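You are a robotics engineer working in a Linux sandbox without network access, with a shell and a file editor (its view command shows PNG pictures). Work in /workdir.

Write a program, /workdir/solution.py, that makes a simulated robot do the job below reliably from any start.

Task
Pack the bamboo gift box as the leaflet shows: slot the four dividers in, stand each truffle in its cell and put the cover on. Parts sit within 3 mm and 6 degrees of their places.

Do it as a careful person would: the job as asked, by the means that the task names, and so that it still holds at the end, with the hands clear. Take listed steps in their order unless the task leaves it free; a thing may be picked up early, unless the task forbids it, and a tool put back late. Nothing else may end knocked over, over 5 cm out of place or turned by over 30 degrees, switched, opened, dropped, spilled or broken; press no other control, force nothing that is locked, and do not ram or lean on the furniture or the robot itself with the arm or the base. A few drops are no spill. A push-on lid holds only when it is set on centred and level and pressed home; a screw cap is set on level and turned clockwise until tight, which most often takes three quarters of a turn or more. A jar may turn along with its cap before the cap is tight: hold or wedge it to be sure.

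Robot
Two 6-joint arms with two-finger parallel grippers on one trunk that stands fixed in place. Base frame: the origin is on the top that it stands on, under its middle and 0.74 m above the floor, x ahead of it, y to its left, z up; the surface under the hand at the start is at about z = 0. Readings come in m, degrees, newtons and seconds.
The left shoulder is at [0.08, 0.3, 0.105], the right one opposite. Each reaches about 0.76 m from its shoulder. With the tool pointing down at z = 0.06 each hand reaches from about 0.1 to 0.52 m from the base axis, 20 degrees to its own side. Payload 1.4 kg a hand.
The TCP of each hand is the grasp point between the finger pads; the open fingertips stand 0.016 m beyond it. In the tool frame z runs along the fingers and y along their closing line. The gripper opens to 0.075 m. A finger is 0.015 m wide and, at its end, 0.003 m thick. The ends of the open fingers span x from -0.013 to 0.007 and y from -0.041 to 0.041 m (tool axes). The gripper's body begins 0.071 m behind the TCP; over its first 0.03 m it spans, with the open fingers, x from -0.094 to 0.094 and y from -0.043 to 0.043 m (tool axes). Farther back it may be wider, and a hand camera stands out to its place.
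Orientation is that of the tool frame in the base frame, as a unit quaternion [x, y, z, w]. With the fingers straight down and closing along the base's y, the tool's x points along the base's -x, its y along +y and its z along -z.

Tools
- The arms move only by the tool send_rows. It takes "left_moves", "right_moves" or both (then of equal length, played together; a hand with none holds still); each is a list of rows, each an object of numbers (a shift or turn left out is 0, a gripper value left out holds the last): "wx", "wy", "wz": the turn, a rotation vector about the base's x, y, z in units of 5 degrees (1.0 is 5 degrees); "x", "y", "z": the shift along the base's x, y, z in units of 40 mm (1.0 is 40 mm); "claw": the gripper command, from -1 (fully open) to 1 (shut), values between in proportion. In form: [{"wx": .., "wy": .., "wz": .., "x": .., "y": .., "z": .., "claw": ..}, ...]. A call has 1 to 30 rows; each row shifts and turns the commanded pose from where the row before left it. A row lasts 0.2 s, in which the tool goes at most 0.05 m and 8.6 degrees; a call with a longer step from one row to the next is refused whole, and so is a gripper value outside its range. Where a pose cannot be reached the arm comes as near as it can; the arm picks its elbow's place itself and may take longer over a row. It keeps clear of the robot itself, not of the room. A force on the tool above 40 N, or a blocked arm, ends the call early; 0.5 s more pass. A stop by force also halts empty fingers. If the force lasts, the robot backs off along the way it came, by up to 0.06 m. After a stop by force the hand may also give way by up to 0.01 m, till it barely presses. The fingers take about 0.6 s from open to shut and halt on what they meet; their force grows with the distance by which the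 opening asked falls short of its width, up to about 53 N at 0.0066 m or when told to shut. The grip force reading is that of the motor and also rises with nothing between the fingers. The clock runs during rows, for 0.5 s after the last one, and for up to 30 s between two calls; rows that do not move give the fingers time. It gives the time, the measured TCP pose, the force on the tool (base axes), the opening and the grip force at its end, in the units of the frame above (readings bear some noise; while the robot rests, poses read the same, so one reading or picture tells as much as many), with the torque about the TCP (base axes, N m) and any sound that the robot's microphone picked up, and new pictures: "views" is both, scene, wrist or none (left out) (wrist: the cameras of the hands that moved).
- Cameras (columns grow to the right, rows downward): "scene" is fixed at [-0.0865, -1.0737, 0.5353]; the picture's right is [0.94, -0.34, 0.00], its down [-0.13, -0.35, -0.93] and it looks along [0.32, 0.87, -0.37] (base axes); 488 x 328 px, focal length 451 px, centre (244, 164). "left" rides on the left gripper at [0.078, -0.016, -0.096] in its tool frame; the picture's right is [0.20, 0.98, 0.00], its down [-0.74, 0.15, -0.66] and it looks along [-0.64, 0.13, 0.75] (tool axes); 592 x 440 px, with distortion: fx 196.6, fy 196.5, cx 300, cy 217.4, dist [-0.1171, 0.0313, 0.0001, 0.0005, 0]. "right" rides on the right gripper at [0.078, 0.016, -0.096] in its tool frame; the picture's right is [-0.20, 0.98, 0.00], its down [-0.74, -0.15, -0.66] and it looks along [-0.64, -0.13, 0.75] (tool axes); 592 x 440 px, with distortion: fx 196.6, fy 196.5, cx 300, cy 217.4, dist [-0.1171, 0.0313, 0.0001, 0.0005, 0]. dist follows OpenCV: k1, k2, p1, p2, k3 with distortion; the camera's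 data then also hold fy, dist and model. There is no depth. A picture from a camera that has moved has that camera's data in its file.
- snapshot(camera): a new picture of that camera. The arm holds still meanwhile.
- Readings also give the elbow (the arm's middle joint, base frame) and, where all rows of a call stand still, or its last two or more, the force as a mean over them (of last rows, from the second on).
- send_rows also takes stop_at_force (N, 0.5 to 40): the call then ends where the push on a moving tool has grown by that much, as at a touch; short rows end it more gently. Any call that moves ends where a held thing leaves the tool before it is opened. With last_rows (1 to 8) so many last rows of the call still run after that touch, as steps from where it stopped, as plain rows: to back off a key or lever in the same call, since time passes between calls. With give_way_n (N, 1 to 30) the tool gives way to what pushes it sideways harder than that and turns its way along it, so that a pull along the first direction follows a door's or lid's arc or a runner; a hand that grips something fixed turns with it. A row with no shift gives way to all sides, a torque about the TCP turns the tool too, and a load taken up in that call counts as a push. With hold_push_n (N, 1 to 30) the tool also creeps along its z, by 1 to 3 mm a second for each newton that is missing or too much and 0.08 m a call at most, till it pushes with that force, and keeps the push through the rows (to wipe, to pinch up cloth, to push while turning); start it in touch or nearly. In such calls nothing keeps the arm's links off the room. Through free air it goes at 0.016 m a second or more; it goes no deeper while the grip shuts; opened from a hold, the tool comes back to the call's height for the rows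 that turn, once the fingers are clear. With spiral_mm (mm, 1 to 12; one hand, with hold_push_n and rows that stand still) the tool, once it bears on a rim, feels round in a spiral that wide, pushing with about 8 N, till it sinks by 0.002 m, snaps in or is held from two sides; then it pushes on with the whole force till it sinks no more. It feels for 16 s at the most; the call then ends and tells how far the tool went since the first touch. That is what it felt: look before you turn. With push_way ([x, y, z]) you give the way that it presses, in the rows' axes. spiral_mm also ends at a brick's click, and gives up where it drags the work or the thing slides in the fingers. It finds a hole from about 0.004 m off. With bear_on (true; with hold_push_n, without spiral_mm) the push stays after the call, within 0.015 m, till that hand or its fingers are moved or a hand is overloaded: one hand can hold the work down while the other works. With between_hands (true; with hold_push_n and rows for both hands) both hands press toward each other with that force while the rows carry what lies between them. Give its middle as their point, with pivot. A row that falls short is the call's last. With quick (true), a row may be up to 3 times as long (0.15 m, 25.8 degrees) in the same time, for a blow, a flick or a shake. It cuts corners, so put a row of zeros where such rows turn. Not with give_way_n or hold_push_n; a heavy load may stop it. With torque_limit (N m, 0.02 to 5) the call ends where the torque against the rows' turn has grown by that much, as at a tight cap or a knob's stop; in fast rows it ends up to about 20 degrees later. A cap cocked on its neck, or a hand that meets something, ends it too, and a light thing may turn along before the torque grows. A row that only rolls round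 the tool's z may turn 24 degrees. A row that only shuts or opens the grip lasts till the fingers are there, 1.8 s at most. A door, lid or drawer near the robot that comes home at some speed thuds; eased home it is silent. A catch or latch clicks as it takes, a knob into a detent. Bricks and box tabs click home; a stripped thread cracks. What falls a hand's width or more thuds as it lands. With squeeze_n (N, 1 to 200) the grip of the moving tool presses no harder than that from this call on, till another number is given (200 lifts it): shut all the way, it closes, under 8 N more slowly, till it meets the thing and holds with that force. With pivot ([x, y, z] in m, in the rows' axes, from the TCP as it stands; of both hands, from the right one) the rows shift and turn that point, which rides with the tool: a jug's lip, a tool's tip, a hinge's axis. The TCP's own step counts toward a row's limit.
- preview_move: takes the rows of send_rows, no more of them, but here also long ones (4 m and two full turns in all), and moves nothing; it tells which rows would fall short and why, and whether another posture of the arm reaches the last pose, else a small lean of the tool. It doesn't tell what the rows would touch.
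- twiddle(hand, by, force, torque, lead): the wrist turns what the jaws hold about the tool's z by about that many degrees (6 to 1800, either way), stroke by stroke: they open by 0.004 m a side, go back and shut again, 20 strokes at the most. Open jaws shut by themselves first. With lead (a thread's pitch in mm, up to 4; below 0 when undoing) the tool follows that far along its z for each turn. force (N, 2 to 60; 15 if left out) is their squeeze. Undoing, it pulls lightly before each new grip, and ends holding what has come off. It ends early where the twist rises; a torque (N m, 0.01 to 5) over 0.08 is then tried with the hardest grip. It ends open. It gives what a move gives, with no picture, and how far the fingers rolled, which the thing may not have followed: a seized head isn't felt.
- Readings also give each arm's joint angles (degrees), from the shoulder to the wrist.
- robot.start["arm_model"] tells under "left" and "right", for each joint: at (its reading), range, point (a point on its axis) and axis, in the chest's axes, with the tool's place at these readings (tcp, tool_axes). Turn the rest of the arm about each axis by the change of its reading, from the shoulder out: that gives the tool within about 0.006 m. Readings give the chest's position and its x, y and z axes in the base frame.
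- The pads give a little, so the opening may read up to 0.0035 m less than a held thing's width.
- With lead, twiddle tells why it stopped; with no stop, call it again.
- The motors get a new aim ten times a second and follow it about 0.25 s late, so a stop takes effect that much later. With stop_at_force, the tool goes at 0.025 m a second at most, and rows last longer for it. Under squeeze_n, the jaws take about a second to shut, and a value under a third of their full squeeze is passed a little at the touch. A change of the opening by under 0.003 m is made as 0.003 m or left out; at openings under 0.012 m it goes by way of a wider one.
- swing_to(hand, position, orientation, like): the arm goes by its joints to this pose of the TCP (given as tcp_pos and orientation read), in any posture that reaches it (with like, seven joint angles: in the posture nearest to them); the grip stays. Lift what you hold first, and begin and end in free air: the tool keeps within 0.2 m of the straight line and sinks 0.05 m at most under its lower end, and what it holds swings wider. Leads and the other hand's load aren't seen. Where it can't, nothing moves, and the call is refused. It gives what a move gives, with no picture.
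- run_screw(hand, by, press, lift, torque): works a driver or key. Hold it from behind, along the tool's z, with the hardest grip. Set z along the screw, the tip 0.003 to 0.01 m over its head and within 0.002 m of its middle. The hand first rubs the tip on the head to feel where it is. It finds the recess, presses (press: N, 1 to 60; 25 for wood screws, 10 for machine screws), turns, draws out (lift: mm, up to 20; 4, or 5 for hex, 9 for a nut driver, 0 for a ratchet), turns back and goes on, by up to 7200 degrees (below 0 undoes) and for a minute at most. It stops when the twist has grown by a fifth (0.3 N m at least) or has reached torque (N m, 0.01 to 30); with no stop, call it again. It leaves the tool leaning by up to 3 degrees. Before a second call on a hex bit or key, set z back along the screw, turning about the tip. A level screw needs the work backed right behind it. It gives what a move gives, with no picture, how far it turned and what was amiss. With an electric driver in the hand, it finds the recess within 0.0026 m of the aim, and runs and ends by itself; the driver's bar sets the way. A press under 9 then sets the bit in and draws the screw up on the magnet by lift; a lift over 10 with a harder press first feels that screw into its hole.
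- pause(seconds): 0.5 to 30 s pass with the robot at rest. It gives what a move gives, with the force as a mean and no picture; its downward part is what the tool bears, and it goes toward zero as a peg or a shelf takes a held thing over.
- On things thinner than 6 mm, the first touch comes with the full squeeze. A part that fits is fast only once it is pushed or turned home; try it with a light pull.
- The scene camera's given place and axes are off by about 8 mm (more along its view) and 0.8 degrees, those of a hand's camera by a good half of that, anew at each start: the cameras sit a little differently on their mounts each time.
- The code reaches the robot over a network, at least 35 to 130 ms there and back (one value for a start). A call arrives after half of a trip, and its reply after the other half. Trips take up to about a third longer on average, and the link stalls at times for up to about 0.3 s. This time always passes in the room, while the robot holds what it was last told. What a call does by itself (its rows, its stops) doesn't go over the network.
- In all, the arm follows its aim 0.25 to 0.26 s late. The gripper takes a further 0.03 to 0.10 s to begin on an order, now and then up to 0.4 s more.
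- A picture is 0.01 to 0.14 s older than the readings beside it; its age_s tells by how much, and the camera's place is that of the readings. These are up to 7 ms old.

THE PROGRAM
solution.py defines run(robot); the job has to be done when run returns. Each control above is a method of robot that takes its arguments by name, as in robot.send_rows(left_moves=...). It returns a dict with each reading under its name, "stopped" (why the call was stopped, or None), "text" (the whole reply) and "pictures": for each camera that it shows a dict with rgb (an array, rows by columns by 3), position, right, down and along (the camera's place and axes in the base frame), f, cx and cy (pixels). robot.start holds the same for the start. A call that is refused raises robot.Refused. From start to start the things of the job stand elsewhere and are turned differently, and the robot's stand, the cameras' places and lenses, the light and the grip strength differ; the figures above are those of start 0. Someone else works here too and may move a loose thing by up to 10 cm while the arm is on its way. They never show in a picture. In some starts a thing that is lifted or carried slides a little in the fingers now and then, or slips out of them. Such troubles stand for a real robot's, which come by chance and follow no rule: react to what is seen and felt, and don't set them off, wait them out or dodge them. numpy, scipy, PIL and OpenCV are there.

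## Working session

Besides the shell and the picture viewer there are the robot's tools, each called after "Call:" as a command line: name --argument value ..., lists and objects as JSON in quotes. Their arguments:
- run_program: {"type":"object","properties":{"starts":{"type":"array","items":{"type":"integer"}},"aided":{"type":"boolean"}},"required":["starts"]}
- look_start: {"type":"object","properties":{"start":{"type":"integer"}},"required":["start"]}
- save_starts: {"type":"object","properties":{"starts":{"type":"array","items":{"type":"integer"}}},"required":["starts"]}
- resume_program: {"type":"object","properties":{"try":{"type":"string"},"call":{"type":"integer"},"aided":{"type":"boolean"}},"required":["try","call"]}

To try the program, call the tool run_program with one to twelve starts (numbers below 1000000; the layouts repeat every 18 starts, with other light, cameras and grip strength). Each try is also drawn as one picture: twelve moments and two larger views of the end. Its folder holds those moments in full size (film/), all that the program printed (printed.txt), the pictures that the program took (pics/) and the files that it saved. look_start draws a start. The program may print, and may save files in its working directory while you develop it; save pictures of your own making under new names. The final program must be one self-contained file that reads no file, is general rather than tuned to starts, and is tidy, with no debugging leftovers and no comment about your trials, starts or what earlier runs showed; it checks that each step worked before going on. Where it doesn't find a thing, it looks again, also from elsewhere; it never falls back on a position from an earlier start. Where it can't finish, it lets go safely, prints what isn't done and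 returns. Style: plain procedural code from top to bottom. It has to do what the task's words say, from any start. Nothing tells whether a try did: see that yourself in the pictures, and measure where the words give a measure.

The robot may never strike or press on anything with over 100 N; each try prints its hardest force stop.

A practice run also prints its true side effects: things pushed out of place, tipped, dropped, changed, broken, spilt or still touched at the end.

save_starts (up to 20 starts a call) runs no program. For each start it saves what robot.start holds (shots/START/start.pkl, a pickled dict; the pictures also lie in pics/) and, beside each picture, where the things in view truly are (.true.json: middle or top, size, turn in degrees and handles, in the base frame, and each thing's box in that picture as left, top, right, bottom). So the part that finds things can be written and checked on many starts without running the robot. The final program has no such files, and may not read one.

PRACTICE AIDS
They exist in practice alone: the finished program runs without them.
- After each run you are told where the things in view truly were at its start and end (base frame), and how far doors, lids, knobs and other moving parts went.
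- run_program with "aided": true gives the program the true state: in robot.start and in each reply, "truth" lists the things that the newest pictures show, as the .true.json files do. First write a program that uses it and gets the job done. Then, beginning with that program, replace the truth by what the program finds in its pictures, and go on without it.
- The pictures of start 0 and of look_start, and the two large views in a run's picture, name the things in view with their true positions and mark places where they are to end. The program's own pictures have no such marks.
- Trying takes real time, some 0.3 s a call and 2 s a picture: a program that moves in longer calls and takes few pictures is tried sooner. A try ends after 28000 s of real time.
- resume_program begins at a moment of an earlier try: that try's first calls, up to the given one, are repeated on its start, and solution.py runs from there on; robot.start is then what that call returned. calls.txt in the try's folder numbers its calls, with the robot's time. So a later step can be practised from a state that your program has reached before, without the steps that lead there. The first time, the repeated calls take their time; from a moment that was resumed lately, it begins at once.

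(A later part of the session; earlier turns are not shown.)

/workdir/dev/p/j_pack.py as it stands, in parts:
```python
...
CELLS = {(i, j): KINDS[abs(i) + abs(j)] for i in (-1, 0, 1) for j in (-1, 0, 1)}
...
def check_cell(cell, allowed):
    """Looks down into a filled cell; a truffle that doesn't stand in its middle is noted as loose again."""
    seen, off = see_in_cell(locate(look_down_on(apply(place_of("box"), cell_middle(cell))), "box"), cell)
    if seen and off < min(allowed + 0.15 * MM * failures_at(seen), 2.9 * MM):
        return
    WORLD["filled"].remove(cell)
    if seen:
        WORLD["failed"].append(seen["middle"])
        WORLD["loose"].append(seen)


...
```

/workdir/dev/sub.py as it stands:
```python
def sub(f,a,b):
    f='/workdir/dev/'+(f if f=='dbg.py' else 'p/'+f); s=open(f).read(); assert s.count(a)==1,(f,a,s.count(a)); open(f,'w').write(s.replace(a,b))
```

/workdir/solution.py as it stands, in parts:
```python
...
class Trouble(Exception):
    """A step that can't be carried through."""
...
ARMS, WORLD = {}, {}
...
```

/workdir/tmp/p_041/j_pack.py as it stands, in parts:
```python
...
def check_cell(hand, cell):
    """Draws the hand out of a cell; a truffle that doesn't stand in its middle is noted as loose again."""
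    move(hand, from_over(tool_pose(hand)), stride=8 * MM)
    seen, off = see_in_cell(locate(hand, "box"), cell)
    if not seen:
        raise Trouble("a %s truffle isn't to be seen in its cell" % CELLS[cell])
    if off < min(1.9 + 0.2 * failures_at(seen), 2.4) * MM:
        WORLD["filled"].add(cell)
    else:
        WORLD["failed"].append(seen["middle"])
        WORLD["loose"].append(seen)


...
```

```bash
cd /workdir/dev; cat > /tmp/ed.py <<'EOF'
from sub import sub
sub('j_pack.py', '''    if seen:
        WORLD["failed"].append(seen["middle"])
        WORLD["loose"].append(seen)
''', '''    if not seen:
        WORLD["loose"] = []
        raise Trouble("a %s truffle isn't to be seen in its cell" % CELLS[cell])
    WORLD["failed"].append(seen["middle"])
    WORLD["loose"].append(seen)
''')
EOF
PYTHONPATH=. python /tmp/ed.py && ./mk dbg e8 && python -c "import ast;ast.parse(open('/workdir/solution.py').read())"
```

```text
(no output)
```

Call:
run_program --starts '[9,27,25,30]' --aided true

```text
start 9: the program ran to its end; ended at 1258 s after 1104 calls; force stops 0; side effects: none; picture: runs/043_start9/film.png
truly, at the start (base frame, m): 
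truly, at the end (base frame, m): bamboo gift box middle [0.348, 0.122, 0.013], turned -85.0 degrees; notched divider middle [0.349, 0.098, 0.017], turned 5.0 degrees; notched divider middle [0.345, 0.147, 0.017], turned 5.0 degrees; notched divider middle [0.323, 0.12, 0.017], turned -85.0 degrees; notched divider middle [0.372, 0.124, 0.017], turned -85.0 degrees; dark chocolate truffle middle [0.401, 0.078, 0.022], turned 124.0 degrees; dark chocolate truffle middle [0.302, 0.07, 0.022], turned -32.0 degrees; dark chocolate truffle middle [0.392, 0.176, 0.022], turned -132.0 degrees; dark chocolate truffle middle [0.294, 0.168, 0.022], turned 70.0 degrees; white chocolate truffle middle [0.352, 0.074, 0.022], turned 152.0 degrees; white chocolate truffle middle [0.343, 0.172, 0.022], turned 113.0 degrees; white chocolate truffle middle [0.299, 0.116, 0.022], turned 145.0 degrees; white chocolate truffle middle [0.396, 0.127, 0.022], turned -172.0 degrees; pink chocolate truffle middle [0.348, 0.122, 0.022], turned -172.0 degrees; clear box cover middle [0.349, 0.122, 0.038], turned -175.0 degrees; divider stand middle [0.229, 0.337, 0.01], turned -75.0 degrees
Starting a step afresh, as the cover isn't between the fingers
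The box is packed.
done 4 9 home calls 1105 pics 290 cpu 112

start 27: the program ran to its end; ended at 1048 s after 931 calls; force stops 0; side effects: none; picture: runs/043_start27/film.png
truly, at the start (base frame, m): 
truly, at the end (base frame, m): bamboo gift box middle [0.347, 0.122, 0.013], turned -85.0 degrees; notched divider middle [0.349, 0.097, 0.017], turned 5.0 degrees; notched divider middle [0.345, 0.146, 0.017], turned 5.0 degrees; notched divider middle [0.372, 0.123, 0.017], turned -86.0 degrees; notched divider middle [0.323, 0.12, 0.017], turned 94.0 degrees; dark chocolate truffle middle [0.401, 0.076, 0.022], turned 54.0 degrees; dark chocolate truffle middle [0.301, 0.07, 0.022], turned -17.0 degrees; dark chocolate truffle middle [0.393, 0.175, 0.022], turned -132.0 degrees; dark chocolate truffle middle [0.293, 0.167, 0.022], turned 66.0 degrees; white chocolate truffle middle [0.351, 0.074, 0.022], turned 7.0 degrees; white chocolate truffle middle [0.343, 0.17, 0.022], turned 23.0 degrees; white chocolate truffle middle [0.299, 0.119, 0.022], turned 145.0 degrees; white chocolate truffle middle [0.397, 0.125, 0.022], turned -155.0 degrees; pink chocolate truffle middle [0.347, 0.122, 0.022], turned -18.0 degrees; clear box cover middle [0.348, 0.123, 0.038], turned -175.0 degrees; divider stand middle [0.225, 0.336, 0.01], turned -76.0 degrees
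The box is packed.
done 4 9 home calls 932 pics 242 cpu 96

start 25: the program ran to its end; ended at 1159 s after 945 calls; force stops 0; side effects: none; picture: runs/043_start25/film.png
truly, at the start (base frame, m): bamboo gift box middle [0.237, 0.145, 0.013], turned -91.0 degrees; notched divider middle [0.189, 0.39, 0.021], turned -115.0 degrees; notched divider middle [0.222, 0.374, 0.021], turned -115.0 degrees; notched divider middle [0.254, 0.359, 0.021], turned -115.0 degrees; notched divider middle [0.287, 0.344, 0.021], turned -115.0 degrees; dark chocolate truffle middle [0.412, 0.046, 0.014], turned -88.0 degrees; dark chocolate truffle middle [0.1, -0.081, 0.014], turned 89.0 degrees; dark chocolate truffle middle [0.405, -0.183, 0.014], turned 153.0 degrees; dark chocolate truffle middle [0.395, -0.129, 0.014], turned -151.0 degrees; white chocolate truffle middle [0.301, -0.168, 0.02], turned -12.0 degrees; white chocolate truffle middle [0.266, 0.012, 0.014], turned -44.0 degrees; white chocolate truffle middle [0.362, 0.137, 0.014], turned 58.0 degrees; white chocolate truffle middle [0.336, -0.045, 0.02], turned 162.0 degrees; pink chocolate truffle middle [0.223, -0.199, 0.02], turned -158.0 degrees; clear box cover middle [0.459, 0.386, 0.03], turned 156.0 degrees; divider stand middle [0.238, 0.367, 0.01], turned -115.0 degrees
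truly, at the end (base frame, m): bamboo gift box middle [0.236, 0.145, 0.013], turned -91.0 degrees; notched divider middle [0.236, 0.12, 0.017], turned 179.0 degrees; notched divider middle [0.237, 0.169, 0.017], turned 179.0 degrees; notched divider middle [0.212, 0.145, 0.017], turned 89.0 degrees; notched divider middle [0.261, 0.145, 0.017], turned 89.0 degrees; dark chocolate truffle middle [0.287, 0.193, 0.022], turned -45.0 degrees; dark chocolate truffle middle [0.188, 0.194, 0.022], turned -151.0 degrees; dark chocolate truffle middle [0.186, 0.094, 0.022], turned 153.0 degrees; dark chocolate truffle middle [0.284, 0.095, 0.022], turned -76.0 degrees; white chocolate truffle middle [0.236, 0.096, 0.022], turned -43.0 degrees; white chocolate truffle middle [0.287, 0.144, 0.022], turned 15.0 degrees; white chocolate truffle middle [0.237, 0.194, 0.022], turned 87.0 degrees; white chocolate truffle middle [0.189, 0.145, 0.022], turned 44.0 degrees; pink chocolate truffle middle [0.237, 0.145, 0.022], turned -9.0 degrees; clear box cover middle [0.237, 0.144, 0.038], turned 89.0 degrees; divider stand middle [0.226, 0.373, 0.01], turned -115.0 degrees
Starting a step afresh, as a dark truffle has moved
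Starting a step afresh, as the cover isn't between the fingers
Starting a step afresh, as the box is not to be found
Starting a step afresh, as the box is not to be found
Starting a step afresh, as the box is not to be found
The box is packed.
done 4 9 home calls 946 pics 270 cpu 117

start 30: the program ran to its end; ended at 1007 s after 831 calls; force stops 0; side effects: none; picture: runs/043_start30/film.png
truly, at the start (base frame, m): bamboo gift box middle [0.248, 0.07, 0.013], turned -170.0 degrees; notched divider middle [0.192, 0.301, 0.021], turned -78.0 degrees; notched divider middle [0.228, 0.309, 0.021], turned -78.0 degrees; notched divider middle [0.263, 0.316, 0.021], turned -78.0 degrees; notched divider middle [0.298, 0.323, 0.021], turned -78.0 degrees; dark chocolate truffle middle [0.187, -0.164, 0.014], turned -163.0 degrees; dark chocolate truffle middle [0.394, 0.168, 0.014], turned 41.0 degrees; dark chocolate truffle middle [0.309, -0.305, 0.014], turned -18.0 degrees; dark chocolate truffle middle [0.467, -0.075, 0.014], turned -68.0 degrees; white chocolate truffle middle [0.335, -0.367, 0.014], turned 82.0 degrees; white chocolate truffle middle [0.468, -0.126, 0.014], turned 82.0 degrees; white chocolate truffle middle [0.438, 0.081, 0.014], turned 125.0 degrees; white chocolate truffle middle [0.17, -0.082, 0.014], turned 127.0 degrees; pink chocolate truffle middle [0.339, -0.198, 0.02], turned -156.0 degrees; clear box cover middle [0.573, 0.37, 0.03], turned 131.0 degrees; divider stand middle [0.245, 0.312, 0.01], turned -78.0 degrees
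truly, at the end (base frame, m): bamboo gift box middle [0.248, 0.07, 0.013], turned -171.0 degrees; notched divider middle [0.244, 0.094, 0.017], turned 9.0 degrees; notched divider middle [0.252, 0.046, 0.017], turned 9.0 degrees; notched divider middle [0.224, 0.065, 0.017], turned -81.0 degrees; notched divider middle [0.272, 0.074, 0.017], turned -81.0 degrees; dark chocolate truffle middle [0.304, 0.029, 0.022], turned 163.0 degrees; dark chocolate truffle middle [0.289, 0.125, 0.022], turned -24.0 degrees; dark chocolate truffle middle [0.208, 0.014, 0.022], turned 83.0 degrees; dark chocolate truffle middle [0.191, 0.111, 0.022], turned -120.0 degrees; white chocolate truffle middle [0.257, 0.021, 0.022], turned -162.0 degrees; white chocolate truffle middle [0.2, 0.061, 0.022], turned -102.0 degrees; white chocolate truffle middle [0.24, 0.12, 0.022], turned 75.0 degrees; white chocolate truffle middle [0.297, 0.078, 0.022], turned 161.0 degrees; pink chocolate truffle middle [0.249, 0.07, 0.022], turned 122.0 degrees; clear box cover middle [0.249, 0.069, 0.038], turned 99.0 degrees; divider stand middle [0.249, 0.313, 0.01], turned -79.0 degrees
Starting a step afresh, as the left hand doesn't get to a truffle
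The box is packed.
done 4 9 home calls 832 pics 215 cpu 87
```

```bash
cd /workdir; python dev/score.py 043; for s in 9 27 25 30; do echo == $s; grep -E 'in_cell \(|release|>>>' runs/043_start$s/trace.txt | cut -c1-170; done
```

```text
043_start25 worst [2.9 2.2 2. ] n 9 releases 10 asides 0 gripmax 3.0 hold 0.7 3.3 Fmax 10 OOR 0 None 3 lowsup 163 x5 5
043_start27 worst [1.8 1.7 1.7] n 9 releases 14 asides 0 gripmax 3.0 hold 0.9 3.4 Fmax 10 OOR 0 None 0 lowsup 2 x5 4
043_start30 worst [1.6 1.5 1.4] n 9 releases 10 asides 1 gripmax 3.3 hold 0.9 3.5 Fmax 12 OOR 0 None 1 lowsup 7 x5 12
043_start9 worst [1.8 1.7 1.7] n 9 releases 16 asides 0 gripmax 3.0 hold 0.4 3.4 Fmax 11 OOR 0 None 0 lowsup 2 x5 7
== 9
   release right (-1, -1) tool-goal [-0.1  0.1 -0.2] allowed 1.4 xaxis [-0.  -1.  -0.1] true [ 0.4 -2.   0. ] tilt 0
   in_cell (-1, -1) pic72 off 3.0 [-0.5 -2.9  0. ] true [ 0.4 -2.  -0. ] tilt 0
   release left (-1, -1) tool-goal [-0.5  0.2  1.2] allowed 1.4 xaxis [-1.  0. -0.] true [-1.4  1.2 -0. ] tilt 0
   in_cell (-1, -1) pic84 off 1.8 [-1.8  0.2  0. ] true [-1.4  1.2 -0. ] tilt 0
   release right (0, -1) tool-goal [ 0.4 -0.6  1. ] allowed 1.2 xaxis [-0.  -1.  -0.1] true [ 0.5 -2.2  0. ] tilt 0
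   in_cell (0, -1) pic97 off 2.4 [ 0.7 -2.3 -0. ] true [ 0.5 -2.2 -0. ] tilt 0
   release left (0, -1) tool-goal [-0.8  0.7  0.4] allowed 1.4 xaxis [-1.  0. -0.] true [-2.1  2.  -0. ] tilt 0
   in_cell (0, -1) pic109 off 2.2 [-1.7  1.5 -0. ] true [-2.1  2.  -0. ] tilt 0
   release left (0, -1) tool-goal [ 0.1 -0.2  0.9] allowed 1.2 xaxis [-1.  0.  0.] true [-1.2  0.9  1. ] tilt 0
   in_cell (0, -1) pic119 off 2.3 [-2.1  0.9  0. ] true [-2.2  1.  -0. ] tilt 0
   release left (0, -1) tool-goal [0.5 0.3 0.7] allowed 1.2 xaxis [-1.  0.  0.] true [-0.2  0.8 -0. ] tilt 0
   in_cell (0, -1) pic129 off 0.9 [0.4 0.8 0. ] true [-0.2  0.8 -0. ] tilt 0
   release right (-1, 0) tool-goal [-0.3 -1.3 -2.5] allowed 1.6 xaxis [-0.  -1.  -0.3] true [-0.2 -0.7  0. ] tilt 0
   in_cell (-1, 0) pic146 off 1.3 [ 0.1 -1.3 -0. ] true [-0.2 -0.7 -0. ] tilt 0
   release left (0, 0) tool-goal [ 1.  -0.5  1.6] allowed 1.2 xaxis [-1.  0.  0.] true [ 0.  0. -0.] tilt 0
   in_cell (0, 0) pic156 off 0.5 [-0.4 -0.3  0. ] true [ 0.  0. -0.] tilt 0
   release left (1, -1) tool-goal [-0.1 -0.3  1.9] allowed 1.2 xaxis [-1.   0.  -0.1] true [-3.   0.8 -0. ] tilt 0
   in_cell (1, -1) pic166 off 3.2 [-3.2 -0.  -0. ] true [-3.   0.8 -0. ] tilt 0
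   release left (1, -1) tool-goal [-0.2 -0.9  1. ] allowed 1.6 xaxis [-1.   0.  -0.1] true [-2.1 -0.3  0. ] tilt 0
   in_cell (1, -1) pic180 off 2.0 [-1.9 -0.7  0. ] true [-2.1 -0.3 -0. ] tilt 0
   release left (1, -1) tool-goal [0.3 0.7 0.6] allowed 1.2 xaxis [-1.   0.  -0.1] true [ 0.1  1.5 -0. ] tilt 0
   in_cell (1, -1) pic190 off 1.0 [-0.4  0.9 -0. ] true [ 0.1  1.5 -0. ] tilt 0
   release right (-1, 1) tool-goal [-0.3 -1.1 -2.4] allowed 1.6 xaxis [-0.  -0.9 -0.5] true [-0.1 -2.5 -0. ] tilt 0
   in_cell (-1, 1) pic209 off 3.2 [-0.5 -3.1  0. ] true [-0.1 -2.5 -0. ] tilt 0
   release left (-1, 1) tool-goal [-0.3  0.5  0.8] allowed 1.2 xaxis [-1.  0. -0.] true [-0.8  1.5 -0. ] tilt 0
   in_cell (-1, 1) pic219 off 1.5 [-1.5  0.5 -0. ] true [-0.8  1.5 -0. ] tilt 0
   release left (1, 0) tool-goal [ 0.   0.6 -1.6] allowed 1.2 xaxis [-0.9  0.  -0.4] true [-0.7  0.8  0. ] tilt 0
   in_cell (1, 0) pic232 off 0.9 [-0.2  0.8  0. ] true [-0.7  0.8  0. ] tilt 0
   release left (1, 1) tool-goal [ 0.7 -0.1  0.6] allowed 1.2 xaxis [-1.   0.  -0.3] true [-0.5  1.   0. ] tilt 0
   in_cell (1, 1) pic244 off 0.6 [-0.6  0.   0. ] true [-0.5  1.  -0. ] tilt 0
   release left (0, 1) tool-goal [-0.   0.8  2. ] allowed 1.2 xaxis [-1.   0.  -0.3] true [-0.6  1.2 -0. ] tilt 0
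   in_cell (0, 1) pic255 off 1.7 [0.2 1.7 0. ] true [-0.6  1.2 -0. ] tilt 0
   in_cell (-1, -1) pic257 off 2.0 [-2.  -0.1  0. ] true [-1.4  1.2  0. ] tilt 0
   in_cell (0, -1) pic258 off 0.8 [ 0.3  0.8 -0. ] true [-0.2  0.8 -0. ] tilt 0
   in_cell (1, -1) pic259 off 0.9 [-0.2  0.9  0. ] true [ 0.1  1.5 -0. ] tilt 0
   in_cell (-1, 0) pic260 off 1.2 [ 0.1 -1.2 -0. ] true [-0.2 -0.7 -0. ] tilt 0
   in_cell (0, 0) pic261 off 0.3 [-0.3 -0.2  0. ] true [ 0.  0. -0.] tilt 0
   in_cell (1, 0) pic262 off 0.6 [-0.1  0.6 -0. ] true [-0.7  0.8 -0. ] tilt 0
   in_cell (-1, 1) pic263 off 1.6 [-1.5  0.4 -0. ] true [-0.8  1.5 -0. ] tilt 0
   in_cell (0, 1) pic264 off 1.7 [0.2 1.7 0. ] true [-0.6  1.2  0. ] tilt 0
   in_cell (1, 1) pic265 off 0.6 [-0.6  0.  -0. ] true [-0.5  1.  -0. ] tilt 0
>>> Starting a step afresh, as the cover isn't between the fingers
>>> The box is packed.
>>> done 4 9 home calls 1105 pics 290 cpu 112
== 27
   release right (-1, -1) tool-goal [ 0.4 -0.   0.3] allowed 1.2 xaxis [-0.  -1.  -0.1] true [ 0.4 -2.  -0. ] tilt 0
   in_cell (-1, -1) pic62 off 2.3 [ 0.3 -2.3 -0. ] true [ 0.4 -2.   0. ] tilt 0
   release left (-1, -1) tool-goal [ 0.1  0.5 -0.2] allowed 1.2 xaxis [-1.  0.  0.] true [-1.4  1.2 -0. ] tilt 0
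   in_cell (-1, -1) pic72 off 1.8 [-1.8  0.2  0. ] true [-1.4  1.2 -0. ] tilt 0
   release right (0, -1) tool-goal [ 0.6 -0.2  0.4] allowed 1.4 xaxis [-0.  -1.  -0.1] true [ 0.4 -3.2 -0. ] tilt 0
   in_cell (0, -1) pic88 off 3.0 [ 1.6 -2.5  0. ] true [ 1.4 -3.3 -0. ] tilt 0
   release left (0, -1) tool-goal [0.1 0.9 0.8] allowed 1.2 xaxis [-1.   0.  -0.1] true [-0.2  0.8 -0. ] tilt 0
   in_cell (0, -1) pic98 off 1.7 [0.3 1.7 0. ] true [-0.2  0.8  0. ] tilt 0
   release right (-1, 0) tool-goal [0.  0.9 0.8] allowed 1.4 xaxis [-0.  -1.  -0.3] true [0.8 0.2 1. ] tilt 0
   in_cell (-1, 0) pic113 off 1.7 [1.1 1.2 0. ] true [0.9 1.2 0. ] tilt 0
   release left (0, 0) tool-goal [ 0.  -0.6  1.3] allowed 1.4 xaxis [-1.  0.  0.] true [-2.1 -0.8  1. ] tilt 0
   in_cell (0, 0) pic125 off 2.5 [-2.4 -0.7 -0. ] true [-2.1 -0.8  0. ] tilt 0
   release left (0, 0) tool-goal [ 0.  -0.   0.2] allowed 1.2 xaxis [-1.  0. -0.] true [ 0.  0. -0.] tilt 0
   in_cell (0, 0) pic136 off 0.7 [-0.7 -0.1  0. ] true [ 0.  0. -0.] tilt 0
   release left (1, -1) tool-goal [ 0.8 -0.7  0. ] allowed 1.2 xaxis [-1.   0.  -0.1] true [ 0.8 -1.5 -0. ] tilt 0
   in_cell (1, -1) pic147 off 0.7 [ 0.3 -0.6 -0. ] true [ 0.8 -1.5 -0. ] tilt 0
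   release right (-1, 1) tool-goal [-0.6 -0.3  1.7] allowed 1.2 xaxis [-0.  -0.9 -0.5] true [ 0.9 -2.6  0. ] tilt 1
   in_cell (-1, 1) pic162 off 2.9 [-0.7 -2.8 -0. ] true [-0.1 -2.5  0. ] tilt 0
   release left (-1, 1) tool-goal [-0.6  0.8  0.7] allowed 1.2 xaxis [-1.  0.  0.] true [-0.8  1.5 -0. ] tilt 0
   in_cell (-1, 1) pic172 off 1.8 [-1.6  0.8  0. ] true [-0.8  1.5 -0. ] tilt 0
   release left (1, 0) tool-goal [ 0.2 -0.1  0.6] allowed 1.2 xaxis [-0.9  0.  -0.4] true [-2.9 -1.   1. ] tilt 1
   in_cell (1, 0) pic183 off 2.7 [-2.6  0.7 -0. ] true [-2.8 -0.  -0. ] tilt 0
   release left (1, 0) tool-goal [ 0.9 -0.7  0.5] allowed 1.2 xaxis [-1.  0. -0.] true [ 1.1 -1.4 -0. ] tilt 0
   in_cell (1, 0) pic193 off 1.2 [ 1.2 -0.   0. ] true [ 1.1 -1.4 -0. ] tilt 0
   release left (1, 1) tool-goal [0.7 0.1 0.4] allowed 1.2 xaxis [-1.   0.  -0.3] true [ 1.4 -0.2  0. ] tilt 0
   in_cell (1, 1) pic204 off 1.0 [ 1.   0.2 -0. ] true [ 1.4 -0.2 -0. ] tilt 0
   release left (0, 1) tool-goal [-0.5 -0.6  0.9] allowed 1.2 xaxis [-1.  0. -0.] true [ 0.2 -0.8 -0. ] tilt 0
   in_cell (0, 1) pic216 off 0.2 [-0.2 -0.  -0. ] true [ 0.2 -0.8 -0. ] tilt 0
   in_cell (-1, -1) pic218 off 1.6 [-1.6  0.5  0. ] true [-1.4  1.2 -0. ] tilt 0
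   in_cell (0, -1) pic219 off 1.8 [0.4 1.7 0. ] true [-0.2  0.8 -0. ] tilt 0
   in_cell (1, -1) pic220 off 0.7 [ 0.4 -0.6  0. ] true [ 0.8 -1.5 -0. ] tilt 0
   in_cell (-1, 0) pic221 off 1.6 [0.9 1.3 0. ] true [ 0.9  1.2 -0. ] tilt 0
   in_cell (0, 0) pic222 off 0.8 [-0.8 -0.1 -0. ] true [ 0.  0. -0.] tilt 0
   in_cell (1, 0) pic223 off 1.2 [ 1.2 -0.  -0. ] true [ 1.1 -1.4 -0. ] tilt 0
   in_cell (-1, 1) pic224 off 1.8 [-1.6  0.8  0. ] true [-0.8  1.5  0. ] tilt 0
   in_cell (0, 1) pic225 off 0.2 [-0.2  0.1 -0. ] true [ 0.2 -0.8 -0. ] tilt 0
   in_cell (1, 1) pic226 off 1.1 [1.1 0.2 0. ] true [ 1.4 -0.2 -0. ] tilt 0
>>> The box is packed.
>>> done 4 9 home calls 932 pics 242 cpu 96
== 25
   release right (0, 0) tool-goal [-0.4 -0.9  0.1] allowed 1.2 xaxis [ 1. -0. -0.] true [ 1. -1.  0.] tilt 0
   in_cell (0, 0) pic63 off 0.3 [-0.2 -0.2  0. ] true [1. 0. 0.] tilt 0
   release right (-1, -1) tool-goal [-0.4 -0.9  1. ] allowed 1.2 xaxis [-0. -1. -0.] true [ 0.9 -1.8  0. ] tilt 0
   in_cell (-1, -1) pic76 off 1.7 [-0.8 -1.5 -0. ] true [ 0.9 -1.8  0. ] tilt 0
   release right (0, -1) tool-goal [ 0.2 -0.1  0.1] allowed 1.2 xaxis [-1.  0. -0.] true [ 0.9 -1.   0. ] tilt 0
   in_cell (0, -1) pic86 off 0.5 [-0.   0.5 -0. ] true [0.9 0.  0. ] tilt 0
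   release right (1, -1) tool-goal [-0.4 -0.4  0.8] allowed 1.2 xaxis [ 1.  -0.3 -0. ] true [-0.1 -0.2  0. ] tilt 0
   in_cell (1, -1) pic100 off 1.0 [-0.9 -0.4 -0. ] true [-0.1 -0.2  0. ] tilt 0
   release left (-1, 1) tool-goal [0.  0.3 0.9] allowed 1.2 xaxis [-1.  0. -0.] true [0.1 0.2 0. ] tilt 0
   in_cell (-1, 1) pic111 off 0.6 [-0.6 -0.2  0. ] true [ 0.2 -0.8  0. ] tilt 0
   release left (-1, 0) tool-goal [-0.5  0.4  1.3] allowed 1.2 xaxis [ 0.  1. -0.] true [1.  1.2 0. ] tilt 0
   in_cell (-1, 0) pic121 off 1.8 [ 0.2  1.8 -0. ] true [1.  1.2 0. ] tilt 0
   release left (-1, 0) tool-goal [ 0.6 -0.1  0.5] allowed 1.2 xaxis [ 0.  1. -0.] true [ 2.  -0.8  0. ] tilt 0
   in_cell (-1, 0) pic131 off 1.3 [ 1.3 -0.4  0. ] true [ 2.  -0.8  0. ] tilt 0
   release left (1, 0) tool-goal [0.1 0.  1.1] allowed 1.2 xaxis [-1.  0. -0.] true [ 2.  -0.1  0. ] tilt 0
   in_cell (1, 0) pic141 off 1.3 [ 1.1  0.6 -0. ] true [ 2.  -0.1  0. ] tilt 0
>>> Starting a step afresh, as a dark truffle has moved
   release left (0, 1) tool-goal [-0.9  0.   0.3] allowed 1.2 xaxis [-1.  0.  0.] true [0.1 0.  0. ] tilt 0
   in_cell (0, 1) pic155 off 0.9 [-0.6  0.7 -0. ] true [0.1 0.  0. ] tilt 0
   release left (1, 1) tool-goal [-0.6  0.1  1. ] allowed 1.2 xaxis [-1.  0.  0.] true [ 1.2 -0.1  0. ] tilt 0
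   in_cell (1, 1) pic167 off 0.6 [0.5 0.2 0. ] true [ 1.2 -0.1  0. ] tilt 0
   in_cell (1, -1) pic169 off 1.1 [-1.  -0.5 -0. ] true [-0.1 -0.2  0. ] tilt 0
   in_cell (0, -1) pic170 off 0.5 [0.  0.5 0. ] true [0.9 0.  0. ] tilt 0
   in_cell (-1, -1) pic171 off 1.8 [-0.9 -1.5 -0. ] true [ 0.9 -1.8  0. ] tilt 0
   in_cell (1, 0) pic172 off 1.3 [1.1 0.8 0. ] true [ 2.  -0.1  0. ] tilt 0
   in_cell (0, 0) pic173 off 0.1 [-0.1 -0.1 -0. ] true [1. 0. 0.] tilt 0
   in_cell (-1, 0) pic174 off 1.3 [ 1.3 -0.4 -0. ] true [ 2.  -0.8  0. ] tilt 0
   in_cell (1, 1) pic175 off 0.8 [0.7 0.3 0. ] true [ 1.2 -0.1  0. ] tilt 0
   in_cell (0, 1) pic176 off 1.0 [-0.7  0.7  0. ] true [0.1 0.  0. ] tilt 0
   in_cell (-1, 1) pic177 off 0.8 [-0.8 -0.3  0. ] true [ 0.2 -0.8  0. ] tilt 0
>>> Starting a step afresh, as the cover isn't between the fingers
>>> Starting a step afresh, as the box is not to be found
>>> Starting a step afresh, as the box is not to be found
>>> Starting a step afresh, as the box is not to be found
>>> The box is packed.
>>> done 4 9 home calls 946 pics 270 cpu 117
== 30
   release right (0, -1) tool-goal [-0.5  0.2  0.4] allowed 1.2 xaxis [-0. -1. -0.] true [-0.1 -2.6  1. ] tilt 1
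   in_cell (0, -1) pic65 off 0.7 [ 0.2 -0.6 -0. ] true [ 1.2 -0.8  0. ] tilt 0
   release right (-1, -1) tool-goal [0.2 1.1 1.2] allowed 1.2 xaxis [-0. -1. -0.] true [ 0.7 -0.1  0. ] tilt 0
   in_cell (-1, -1) pic76 off 0.6 [-0.2  0.6 -0. ] true [ 0.7 -0.1  0. ] tilt 0
>>> Starting a step afresh, as the left hand doesn't get to a truffle
   release right (1, -1) tool-goal [ 0.1 -0.3  1.7] allowed 1.2 xaxis [-1.  0. -0.] true [-0.1 -0.3  0. ] tilt 0
   in_cell (1, -1) pic97 off 1.7 [-1.3 -1.   0. ] true [-0.1 -0.3  0. ] tilt 0
   release right (-1, 0) tool-goal [-0.4  0.   0.5] allowed 1.2 xaxis [-0. -1. -0.] true [ 0.2 -1.4  0. ] tilt 0
   in_cell (-1, 0) pic108 off 0.4 [ 0.  -0.4  0. ] true [ 0.2 -1.4  0. ] tilt 0
   release left (1, 0) tool-goal [ 0.9 -0.3  1.1] allowed 1.2 xaxis [ 0.  1. -0.] true [2.1 3.  0. ] tilt 0
   in_cell (1, 0) pic119 off 3.5 [ 1.6  3.1 -0. ] true [1.1 3.2 0. ] tilt 0
   release left (1, 0) tool-goal [ 0.   0.2 -0.1] allowed 1.2 xaxis [ 0.  1. -0.] true [0.6 0.2 0. ] tilt 0
   in_cell (1, 0) pic129 off 0.5 [ 0.5 -0.  -0. ] true [0.6 0.2 0. ] tilt 0
   release right (-1, 1) tool-goal [-0.8  0.6  0.5] allowed 1.6 xaxis [-1.  0. -0.] true [-1.  -0.6  3. ] tilt 0
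   in_cell (-1, 1) pic146 off 1.1 [-1.   0.3 -0. ] true [-0.9  0.4  0. ] tilt 0
   release left (0, 1) tool-goal [-0.4  0.3  0. ] allowed 1.4 xaxis [0. 1. 0.] true [-0.1  1.6  0. ] tilt 0
   in_cell (0, 1) pic158 off 1.7 [0.2 1.6 0. ] true [-0.1  1.6  0. ] tilt 0
   release left (1, 1) tool-goal [0.4 0.6 1.1] allowed 1.4 xaxis [0. 1. 0.] true [ 0.1 -1.1  0. ] tilt 0
   in_cell (1, 1) pic173 off 1.5 [ 0.  -1.5  0. ] true [ 0.1 -1.1  0. ] tilt 0
   release left (0, 0) tool-goal [ 0.4 -0.2 -1.7] allowed 1.2 xaxis [ 0.  1. -0.] true [ 1.  -0.2  0. ] tilt 0
   in_cell (0, 0) pic185 off 0.8 [ 0.8  0.2 -0. ] true [ 1.  -0.2  0. ] tilt 0
   in_cell (-1, -1) pic187 off 0.6 [-0.1  0.6 -0. ] true [ 0.7 -0.1  0. ] tilt 0
   in_cell (0, -1) pic188 off 0.9 [ 0.5 -0.7 -0. ] true [ 1.2 -0.8  0. ] tilt 0
   in_cell (1, -1) pic189 off 1.4 [-1.1 -0.9 -0. ] true [-0.1 -0.3  0. ] tilt 0
   in_cell (-1, 0) pic190 off 0.4 [ 0.1 -0.4  0. ] true [ 0.2 -1.4  0. ] tilt 0
   in_cell (0, 0) pic191 off 0.8 [ 0.8  0.2 -0. ] true [ 1.  -0.2  0. ] tilt 0
   in_cell (1, 0) pic192 off 0.7 [ 0.7  0.1 -0. ] true [0.6 0.2 0. ] tilt 0
   in_cell (-1, 1) pic193 off 1.1 [-1.   0.3 -0. ] true [-0.9  0.4  0. ] tilt 0
   in_cell (0, 1) pic194 off 1.7 [0.3 1.7 0. ] true [-0.1  1.6  0. ] tilt 0
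   in_cell (1, 1) pic195 off 1.6 [ 0.3 -1.6  0. ] true [ 0.1 -1.1  0. ] tilt 0
>>> The box is packed.
>>> done 4 9 home calls 832 pics 215 cpu 87
```

```bash
cd /workdir; grep -n "in_cell (-1, 1) pic177" runs/043_start25/trace.txt; awk '/in_cell \(-1, 1\) pic177/{f=1} f' runs/043_start25/trace.txt | grep -vE 'swing' | cut -c1-190 | head -70
```

```text
765:   in_cell (-1, 1) pic177 off 0.8 [-0.8 -0.3  0. ] true [ 0.2 -0.8  0. ] tilt 0
   in_cell (-1, 1) pic177 off 0.8 [-0.8 -0.3  0. ] true [ 0.2 -0.8  0. ] tilt 0
   track n4 pic178 sup 0.93 innov [-1.   1.1 -0.5 -0.1 -0.   0.3]
t843.7 c709 grip left 41 -> 40.6 force 0.0
t844.6 c710 close_in left x1 to [444.6 394.3  97. ] miss [-1.2  0.6 -2.1 -0.2 -0.2 -0.2] F[2.3, 0.0, 0.3] w40.6/0.1  
   track n4 pic179 sup 0.84 innov [ 1.6  0.6 -0.3  0.  -0.2  0. ]
t845.8 c712 close_in left x1 to [445.3 394.3  97. ] miss [-0.6  0.6 -0.4 -0.1 -0.2 -0. ] F[-5.3, -0.6, -2.3] w40.6/0.1  
   track n4 pic180 sup 0.83 innov [ 0.6 -0.9 -0.7 -0.1 -0.  -0.1]
t847.8 c714 close_in left x1 to [445.6 393.6  62. ] miss [ 1.1  0.1  0.9  0.1 -0.1 -0.3] F[-1.8, 1.2, 2.5] w40.6/0.0  
   track n4 pic181 sup 0.86 innov [ 0.6 -0.2 -1.   0.  -0.  -0.1]
t849.9 c716 grip left 0 -> 22.4 force 22.4
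t851.5 c717 rise left x1 to [445.9 391.8 125. ] miss [ 0.6  1.7 -3.3 -0.1  0.2  0. ] F[-4.1, -0.1, -4.3] w22.4/21.7  
t854.8 c719 lift_cover left x2 to [332.3 364.9 125. ] miss [-0.   0.9 -0.9 -0.2  0.1  0.2] F[0.7, -0.5, -1.4] w0.0/0.0  
>>> Starting a step afresh, as the cover isn't between the fingers
t860.4 c727 grip left 15 -> 15.1 force 0.0
   track n4 pic183 sup 0.01 innov [ 0.  -0.1  0.  -0.  -0.  -0. ]
   track n4 pic183 sup 0.01 innov [ 2.5 -1.3  0.9 -0.1 -0.   0.1]
   track n4 pic183 sup 0.45 innov [ 0.6 -0.1  0.  -0.   0.   1.1]
   track n4 pic183 sup 0.59 innov [-0.1  0.7 -0.4 -1.2  2.3  0.7]
   track n4 pic183 sup 0.15 innov [ 1.   2.5 -0.1 -0.  -0.   2.7]
   track n4 pic183 sup 0.15 innov [ 3.1  2.6 -0.8 -0.3 -0.4  2.5]
   track n4 pic188 sup 0.54 innov [ 1.6  2.3 -1.7 -0.2  0.2  0.8]
   track n4 pic188 sup 0.81 innov [-1.7 -4.2  4.7  0.   4.   0.8]
   track n4 pic190 sup 0.73 innov [-4.6 13.2 -2.3  0.8 -0.1  0. ]
t883.9 c745 grip left 41 -> 40.9 force 0.1
t884.8 c746 close_in left x1 to [330.8 392.   97. ] miss [-0.2  0.6 -0.1 -0.1 -0.1 -0.2] F[4.7, 0.4, 1.4] w40.9/0.1  
   track n4 pic191 sup 0.73 innov [-1.9  3.4  2.3  1.5  0.6 -0.4]
t885.9 c748 close_in left x1 to [329.6 391.   97. ] miss [-0.2  0.7  0.  -0.1 -0.   0.1] F[4.9, 2.1, 1.7] w40.9/0.0  
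   track n4 pic192 sup 0.68 innov [ 0.1  1.1  1.1  0.6  0.2 -0.3]
   track n4 pic192 sup 0.85 innov [0.5 0.6 1.1 1.5 1.  0.4]
t887.1 c750 close_in left x1 to [331.6 386.3  97. ] miss [-0.4  0.5 -0.3 -0.3 -0.1 -0.2] F[1.9, 2.1, -0.3] w40.9/0.0  
   track n4 pic193 sup 0.85 innov [0.1 0.3 0.5 0.5 0.3 0.1]
t889.2 c752 close_in left x1 to [331.7 385.5  62. ] miss [ 0.7 -0.2  0.   0.2  0.2 -0.1] F[0.1, -0.1, 1.7] w40.9/0.0  
   track n4 pic194 sup 0.80 innov [-1.5 -0.8 -0.3  0.2  0.3  0.1]
t891.2 c755 close_in left x2 to [331.2 384.6  62. ] miss [-0.  -0.4 -0.3  0.1  0.  -0.2] F[-1.2, -0.1, -0.9] w40.9/0.2  
   track n4 pic195 sup 0.80 innov [-0.6 -0.4  0.4  0.2  0.1  0. ]
t893.1 c757 grip left 0 -> 22.4 force 21.7
t894.7 c758 rise left x1 to [331.5 385.  125. ] miss [-1.1 -1.7 -0.   0.1 -0.   0.1] F[-0.5, 0.9, -3.2] w22.4/22.0  
t895.7 c759 lift_cover left x1 to [327.2 383.6 125. ] miss [ 1.1 -0.6 -0.2 -0.   0.1  0.1] F[5.1, 1.8, 0.2] w22.4/21.5  
   track n4 pic196 sup 0.72 innov [-1.2 -0.   0.3  0.1  0.2  0.3]
   track n26 pic197 sup 0.41 innov [-2.1 -8.9 -0.8 -0.2  0.1 -0.7]
   track n26 pic197 sup 0.54 innov [ -0.8 -10.1  -2.4  -2.9  -1.5  -1.2]
   track n4 pic197 sup 0.85 innov [ 0.1 -0.   0.  -0.1 -0.2 -0. ]
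t900.8 c763 close_in left x1 to [224.8 150.1 114.7] miss [ 0.1 -0.4  0.   0.   0.6  0.2] F[-0.7, 2.1, 0.0] w22.4/22.1  
   track n26 pic198 sup 0.42 innov [-0.8 -0.5 -1.2 -0.1  0.1 -0.1]
   track n26 pic198 sup 0.54 innov [ 0.3 -1.7 -2.6 -2.9 -1.5 -0.6]
   track n4 pic198 sup 0.86 innov [ 0. -0.  0. -0.  0.  0.]
t902.7 c765 close_in left x1 to [224.9 149.6  99.7] miss [ 0.5 -0.6 -0.7  0.   0.4  0.2] F[-0.5, 0.2, -0.4] w22.4/21.3  
   track n26 pic199 sup 0.37 innov [-0.9 -0.1 -1.3 -0.1  0.1 -0.1]
   track n26 pic199 sup 0.55 innov [ 0.3 -0.9 -2.3 -2.9 -1.5 -0.5]
t904.2 c767 close_in left x1 to [224.8 149.2  99.7] miss [-0.3  0.2 -0.6  0.  -0.1 -0. ] F[-1.0, 0.7, -3.2] w22.4/21.3  
   track n26 pic200 sup 0.40 innov [-0.9  0.3 -0.6 -0.2  0.2 -0.1]
   track n26 pic200 sup 0.52 innov [ 0.3 -0.4 -1.5 -2.8 -1.5 -0.6]
   track n4 pic200 sup 0.84 innov [-0.  -0.   0.  -0.   0.1 -0. ]
t909.8 c773 close_in left x5 to [224.6 149.3  91.7] miss [-0.9 -0.5 -0.8 -0.1 -0.3  0.1] F[1.3, -1.1, -1.7] w22.4/21.8  
   track n26 pic201 sup 0.38 innov [ 0.   0.5 -0.1 -0.2  0.1  0.2]
   track n26 pic201 sup 0.53 innov [ 1.3 -0.2 -1.1 -3.  -1.6 -0.2]
t911.2 c775 close_in left x1 to [224.6 149.5  91.7] miss [-0.3  0.  -0.4  0.  -0.1 -0.1] F[0.9, 0.0, -4.0] w22.4/21.4  
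   track n26 pic202 sup 0.38 innov [ 0.2  0.6 -0.2 -0.1  0.   0.1]
   track n26 pic202 sup 0.54 innov [ 1.3 -0.2 -1.  -3.  -1.7 -0.3]
   track n4 pic202 sup 0.90 innov [-0.  0. -0.  0.  0. -0.]
t913.9 c778 close_in left x2 to [224.8 149.8  83.7] miss [-0.6  0.4 -0.2 -0.1 -0.1 -0.1] F[1.7, -2.5, -0.2] w22.4/21.9  
   track n26 pic203 sup 0.37 innov [ 0.   0.1 -0.7 -0.2  0.   0.2]
   track n26 pic203 sup 0.49 innov [ 0.9 -0.5 -0.9 -2.8 -1.5 -0.3]
   track n4 pic203 sup 0.91 innov [-0.   0.   0.1  0.   0.1 -0. ]
t915.6 c780 close_in left x1 to [224.9 149.8  76.6] miss [ 0.6 -0.1  0.7  0.1 -0.  -0. ] F[-0.8, -0.2, 0.1] w22.4/21.2  
   track n26 pic204 sup 0.32 innov [-0.1 -0.1 -0.6 -0.1  0.1  0.1]
   track n26 pic204 sup 0.42 innov [ 1.1 -0.7 -1.4 -2.8 -1.5 -0.4]
   track n4 pic204 sup 0.93 innov [0. 0. 0. 0. 0. 0.]
t917.3 c782 close_in left x1 to [224.9 149.7  69.1] miss [-0.8 -1.   0.5  0.  -0.3  0. ] F[-1.6, -0.7, 1.2] w22.4/21.8  
   track n26 pic205 sup 0.30 innov [-0.1 -0.1 -0.7 -0.1  0.1  0. ]
```

View /workdir/runs/043_start25/film.png

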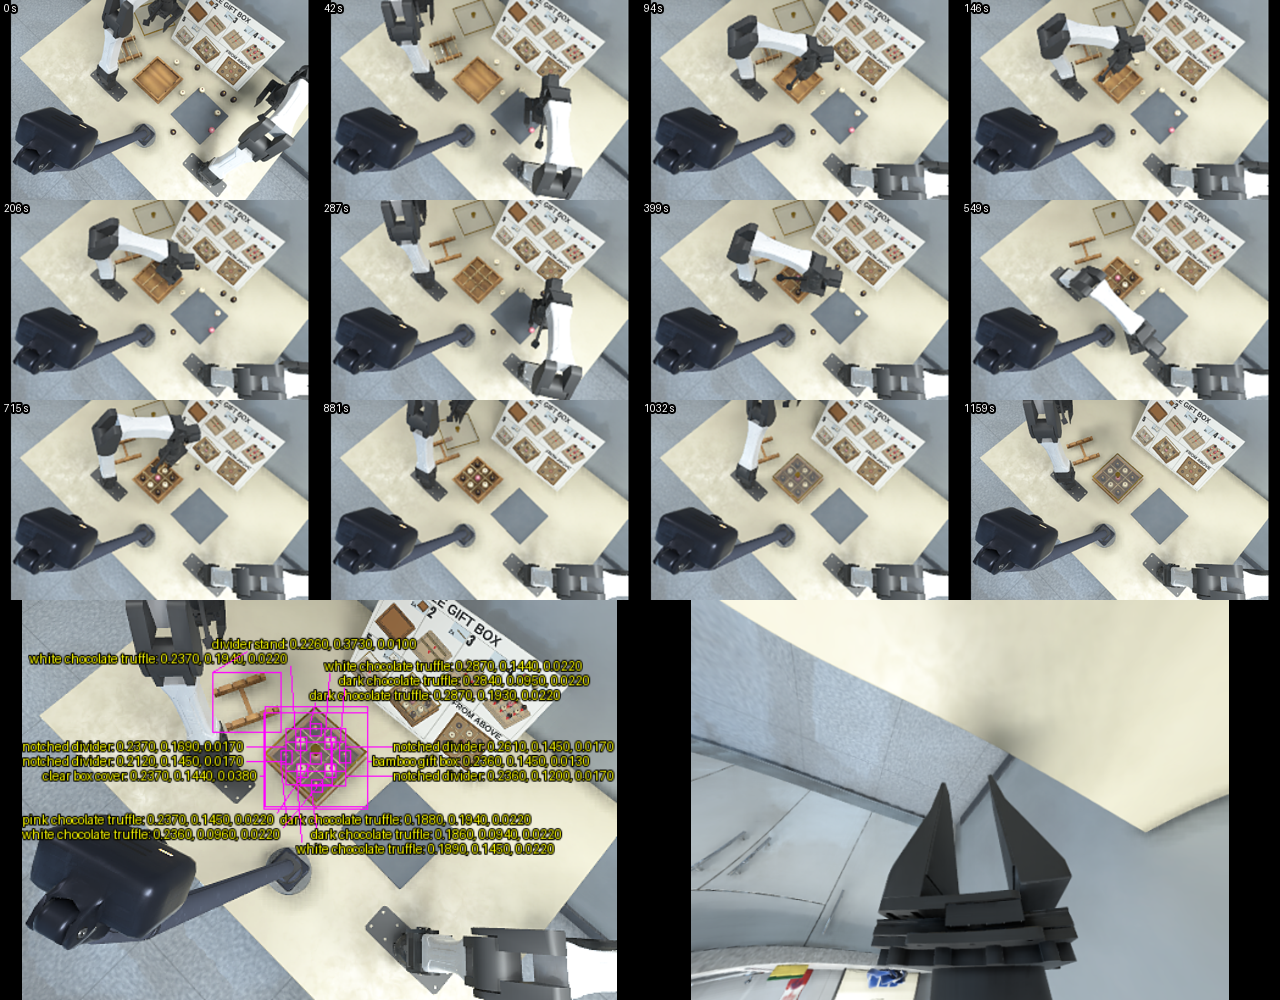

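```bash
cd /workdir; grep -H -E "between the fingers|neither in the stand|seen in the hand" runs/*/printed.txt | cut -c1-150; echo; grep -l "left the tool" runs/*/trace.txt runs/*/calls.txt; grep -h "left the tool" runs/*/trace.txt | cut -c1-220; ls runs | wc -l; for f in $(grep -l "between the fingers" runs/*/trace.txt); do echo $f; grep -vE 'track n' $f | grep -B3 "between the fingers" | cut -c1-170; done
```

```text
runs/029_start3/printed.txt:Starting a step afresh, as the truffle isn't between the fingers
runs/029_start3/printed.txt:Starting a step afresh, as the truffle isn't between the fingers
runs/030_start1/printed.txt:Starting a step afresh, as the cover isn't between the fingers
runs/038_start4/printed.txt:Starting a step afresh, as a divider is neither in the stand nor in its slots
runs/040_start6/printed.txt:Starting a step afresh, as the cover isn't between the fingers
runs/040_start8/printed.txt:Starting a step afresh, as the truffle isn't between the fingers
runs/041_start12/printed.txt:Starting a step afresh, as the truffle isn't between the fingers
runs/043_start25/printed.txt:Starting a step afresh, as the cover isn't between the fingers
runs/043_start9/printed.txt:Starting a step afresh, as the cover isn't between the fingers

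runs/025_start0/trace.txt
runs/025_start8/trace.txt
t252.8 c235 pick_truffle right x1 to [ 231.2 -359.1   61.3] miss [  0.8   0.4 -33.3  -0.    0.1  -0. ] F[0.3, -0.2, 0.2] w22.8 stopped in row 1 (right hand): the held thing left the tool; the commanded pose is now the me
t1032.3 c1026 pick_truffle left x1 to [129.2 105.1  61.4] miss [ -0.3  -0.2 -26.9  -0.1  -0.2  -0.1] F[-0.1, -0.6, -0.3] w23.8 stopped in row 2 (left hand): the held thing left the tool; the commanded pose is now the mea
t1173.2 c1142 pick_truffle right x1 to [ 217.8 -104.6   64.4] miss [-1.1 -0.5 -4.2 -0.  -0.1  0.1] F[0.4, 0.6, -0.1] w21.8 stopped in row 4 (right hand): the held thing left the tool; the commanded pose is now the measur
t949.1 c834 pick_truffle left x1 to [168.4  62.5  60.7] miss [  0.1  -0.4 -34.9  -0.1  -0.1  -0. ] F[-0.2, -0.7, 0.0] w23.8 stopped in row 1 (left hand): the held thing left the tool; the commanded pose is now the measur
t1091.4 c952 pick_truffle left x1 to [483.8 148.8  60.7] miss [  0.7  -0.4 -35.   -0.   -0.1   0. ] F[0.8, -0.5, 0.0] w23.0 stopped in row 1 (left hand): the held thing left the tool; the commanded pose is now the measur
t1456.6 c1231 pick_truffle right x1 to [237.  -67.7  54.9] miss [ -1.4  -0.7 -33.9   0.7  -0.4  -0.1] F[0.1, 0.2, 0.8] w23.8 stopped in row 1 (right hand): the held thing left the tool; the commanded pose is now the meas
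82
runs/029_start3/trace.txt
t425.2 c388 grip right 30 -> 30.0 force 0.0
t426.1 c389 grip right 24 -> 24.0 force 5.3
t428.4 c391 pick_truffle right x2 to [ 291.  -312.6   65.7] miss [-1.7 -0.7 -1.   0.  -0.5  0. ] F[0.3, 0.2, -1.7] w24.0  
>>> Starting a step afresh, as the truffle isn't between the fingers
--
t990.8 c924 grip right 22 -> 22.0 force 0.1
t991.6 c925 grip right 28 -> 28.0 force 0.2
t992.5 c926 grip right 22 -> 21.0 force 0.0
>>> Starting a step afresh, as the truffle isn't between the fingers
runs/030_start1/trace.txt
t97.2 c46 grip left 0 -> 22.4 force 21.4
t98.8 c47 rise left x1 to [496.7 255.6 125. ] miss [ 0.4  0.1  0.   0.1 -0.1 -0.1] F[-7.9, 0.5, -5.5] w22.4  
t102.6 c49 lift_cover left x2 to [338.7 271.6 125. ] miss [-0.6  0.3 -0.1 -0.  -0.   0. ] F[2.9, -0.4, 1.3] w0.0  
>>> Starting a step afresh, as the cover isn't between the fingers
runs/040_start6/trace.txt
t1109.5 c806 grip left 0 -> 22.4 force 23.9
t1112.6 c808 rise left x2 to [537.2 405.4 125. ] miss [ 0.9  0.8  0.   0.   0.4 -0.1] F[-4.9, -1.0, -2.7] w0.0/23.6  
t1115.3 c809 lift_cover left x1 to [333.4 360.3 125. ] miss [ 2.5  0.9  0.5 -0.3  0.5  0.5] F[3.9, 1.4, 1.6] w0.0/22.9  
>>> Starting a step afresh, as the cover isn't between the fingers
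runs/040_start8/trace.txt
t440.2 c322 grip left 28 -> 28.3 force 0.2
t441.5 c323 grip left 31 -> 31.2 force 0.0
t442.3 c324 grip left 28 -> 28.3 force 0.1
>>> Starting a step afresh, as the truffle isn't between the fingers
runs/041_start12/trace.txt
t663.6 c468 grip right 29 -> 29.1 force 0.0
t665.0 c469 grip right 26 -> 26.4 force 0.3
t667.9 c472 pick_truffle right x1 to [240.3  24.6  62.3] miss [-1.1  0.8 -1.7 -0.3 -0.4  0. ] F[-0.1, 0.0, -3.0] w26.4/0.1  
>>> Starting a step afresh, as the truffle isn't between the fingers
runs/043_start25/trace.txt
t849.9 c716 grip left 0 -> 22.4 force 22.4
t851.5 c717 rise left x1 to [445.9 391.8 125. ] miss [ 0.6  1.7 -3.3 -0.1  0.2  0. ] F[-4.1, -0.1, -4.3] w22.4/21.7  
t854.8 c719 lift_cover left x2 to [332.3 364.9 125. ] miss [-0.   0.9 -0.9 -0.2  0.1  0.2] F[0.7, -0.5, -1.4] w0.0/0.0  
>>> Starting a step afresh, as the cover isn't between the fingers
runs/043_start9/trace.txt
t1193.8 c1046 grip left 0 -> 22.3 force 21.2
t1196.9 c1048 rise left x2 to [503.2 526.9 125. ] miss [-0.7 -0.2  0.3 -0.1 -0.  -0.1] F[-4.4, -2.2, -3.1] w0.0/22.8  
t1199.5 c1049 lift_cover left x1 to [309.4 427.7 125. ] miss [ 6.9  1.6 -1.2 -0.1  1.   0.1] F[3.5, 3.0, 1.4] w0.0/22.9  
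>>> Starting a step afresh, as the cover isn't between the fingers
```

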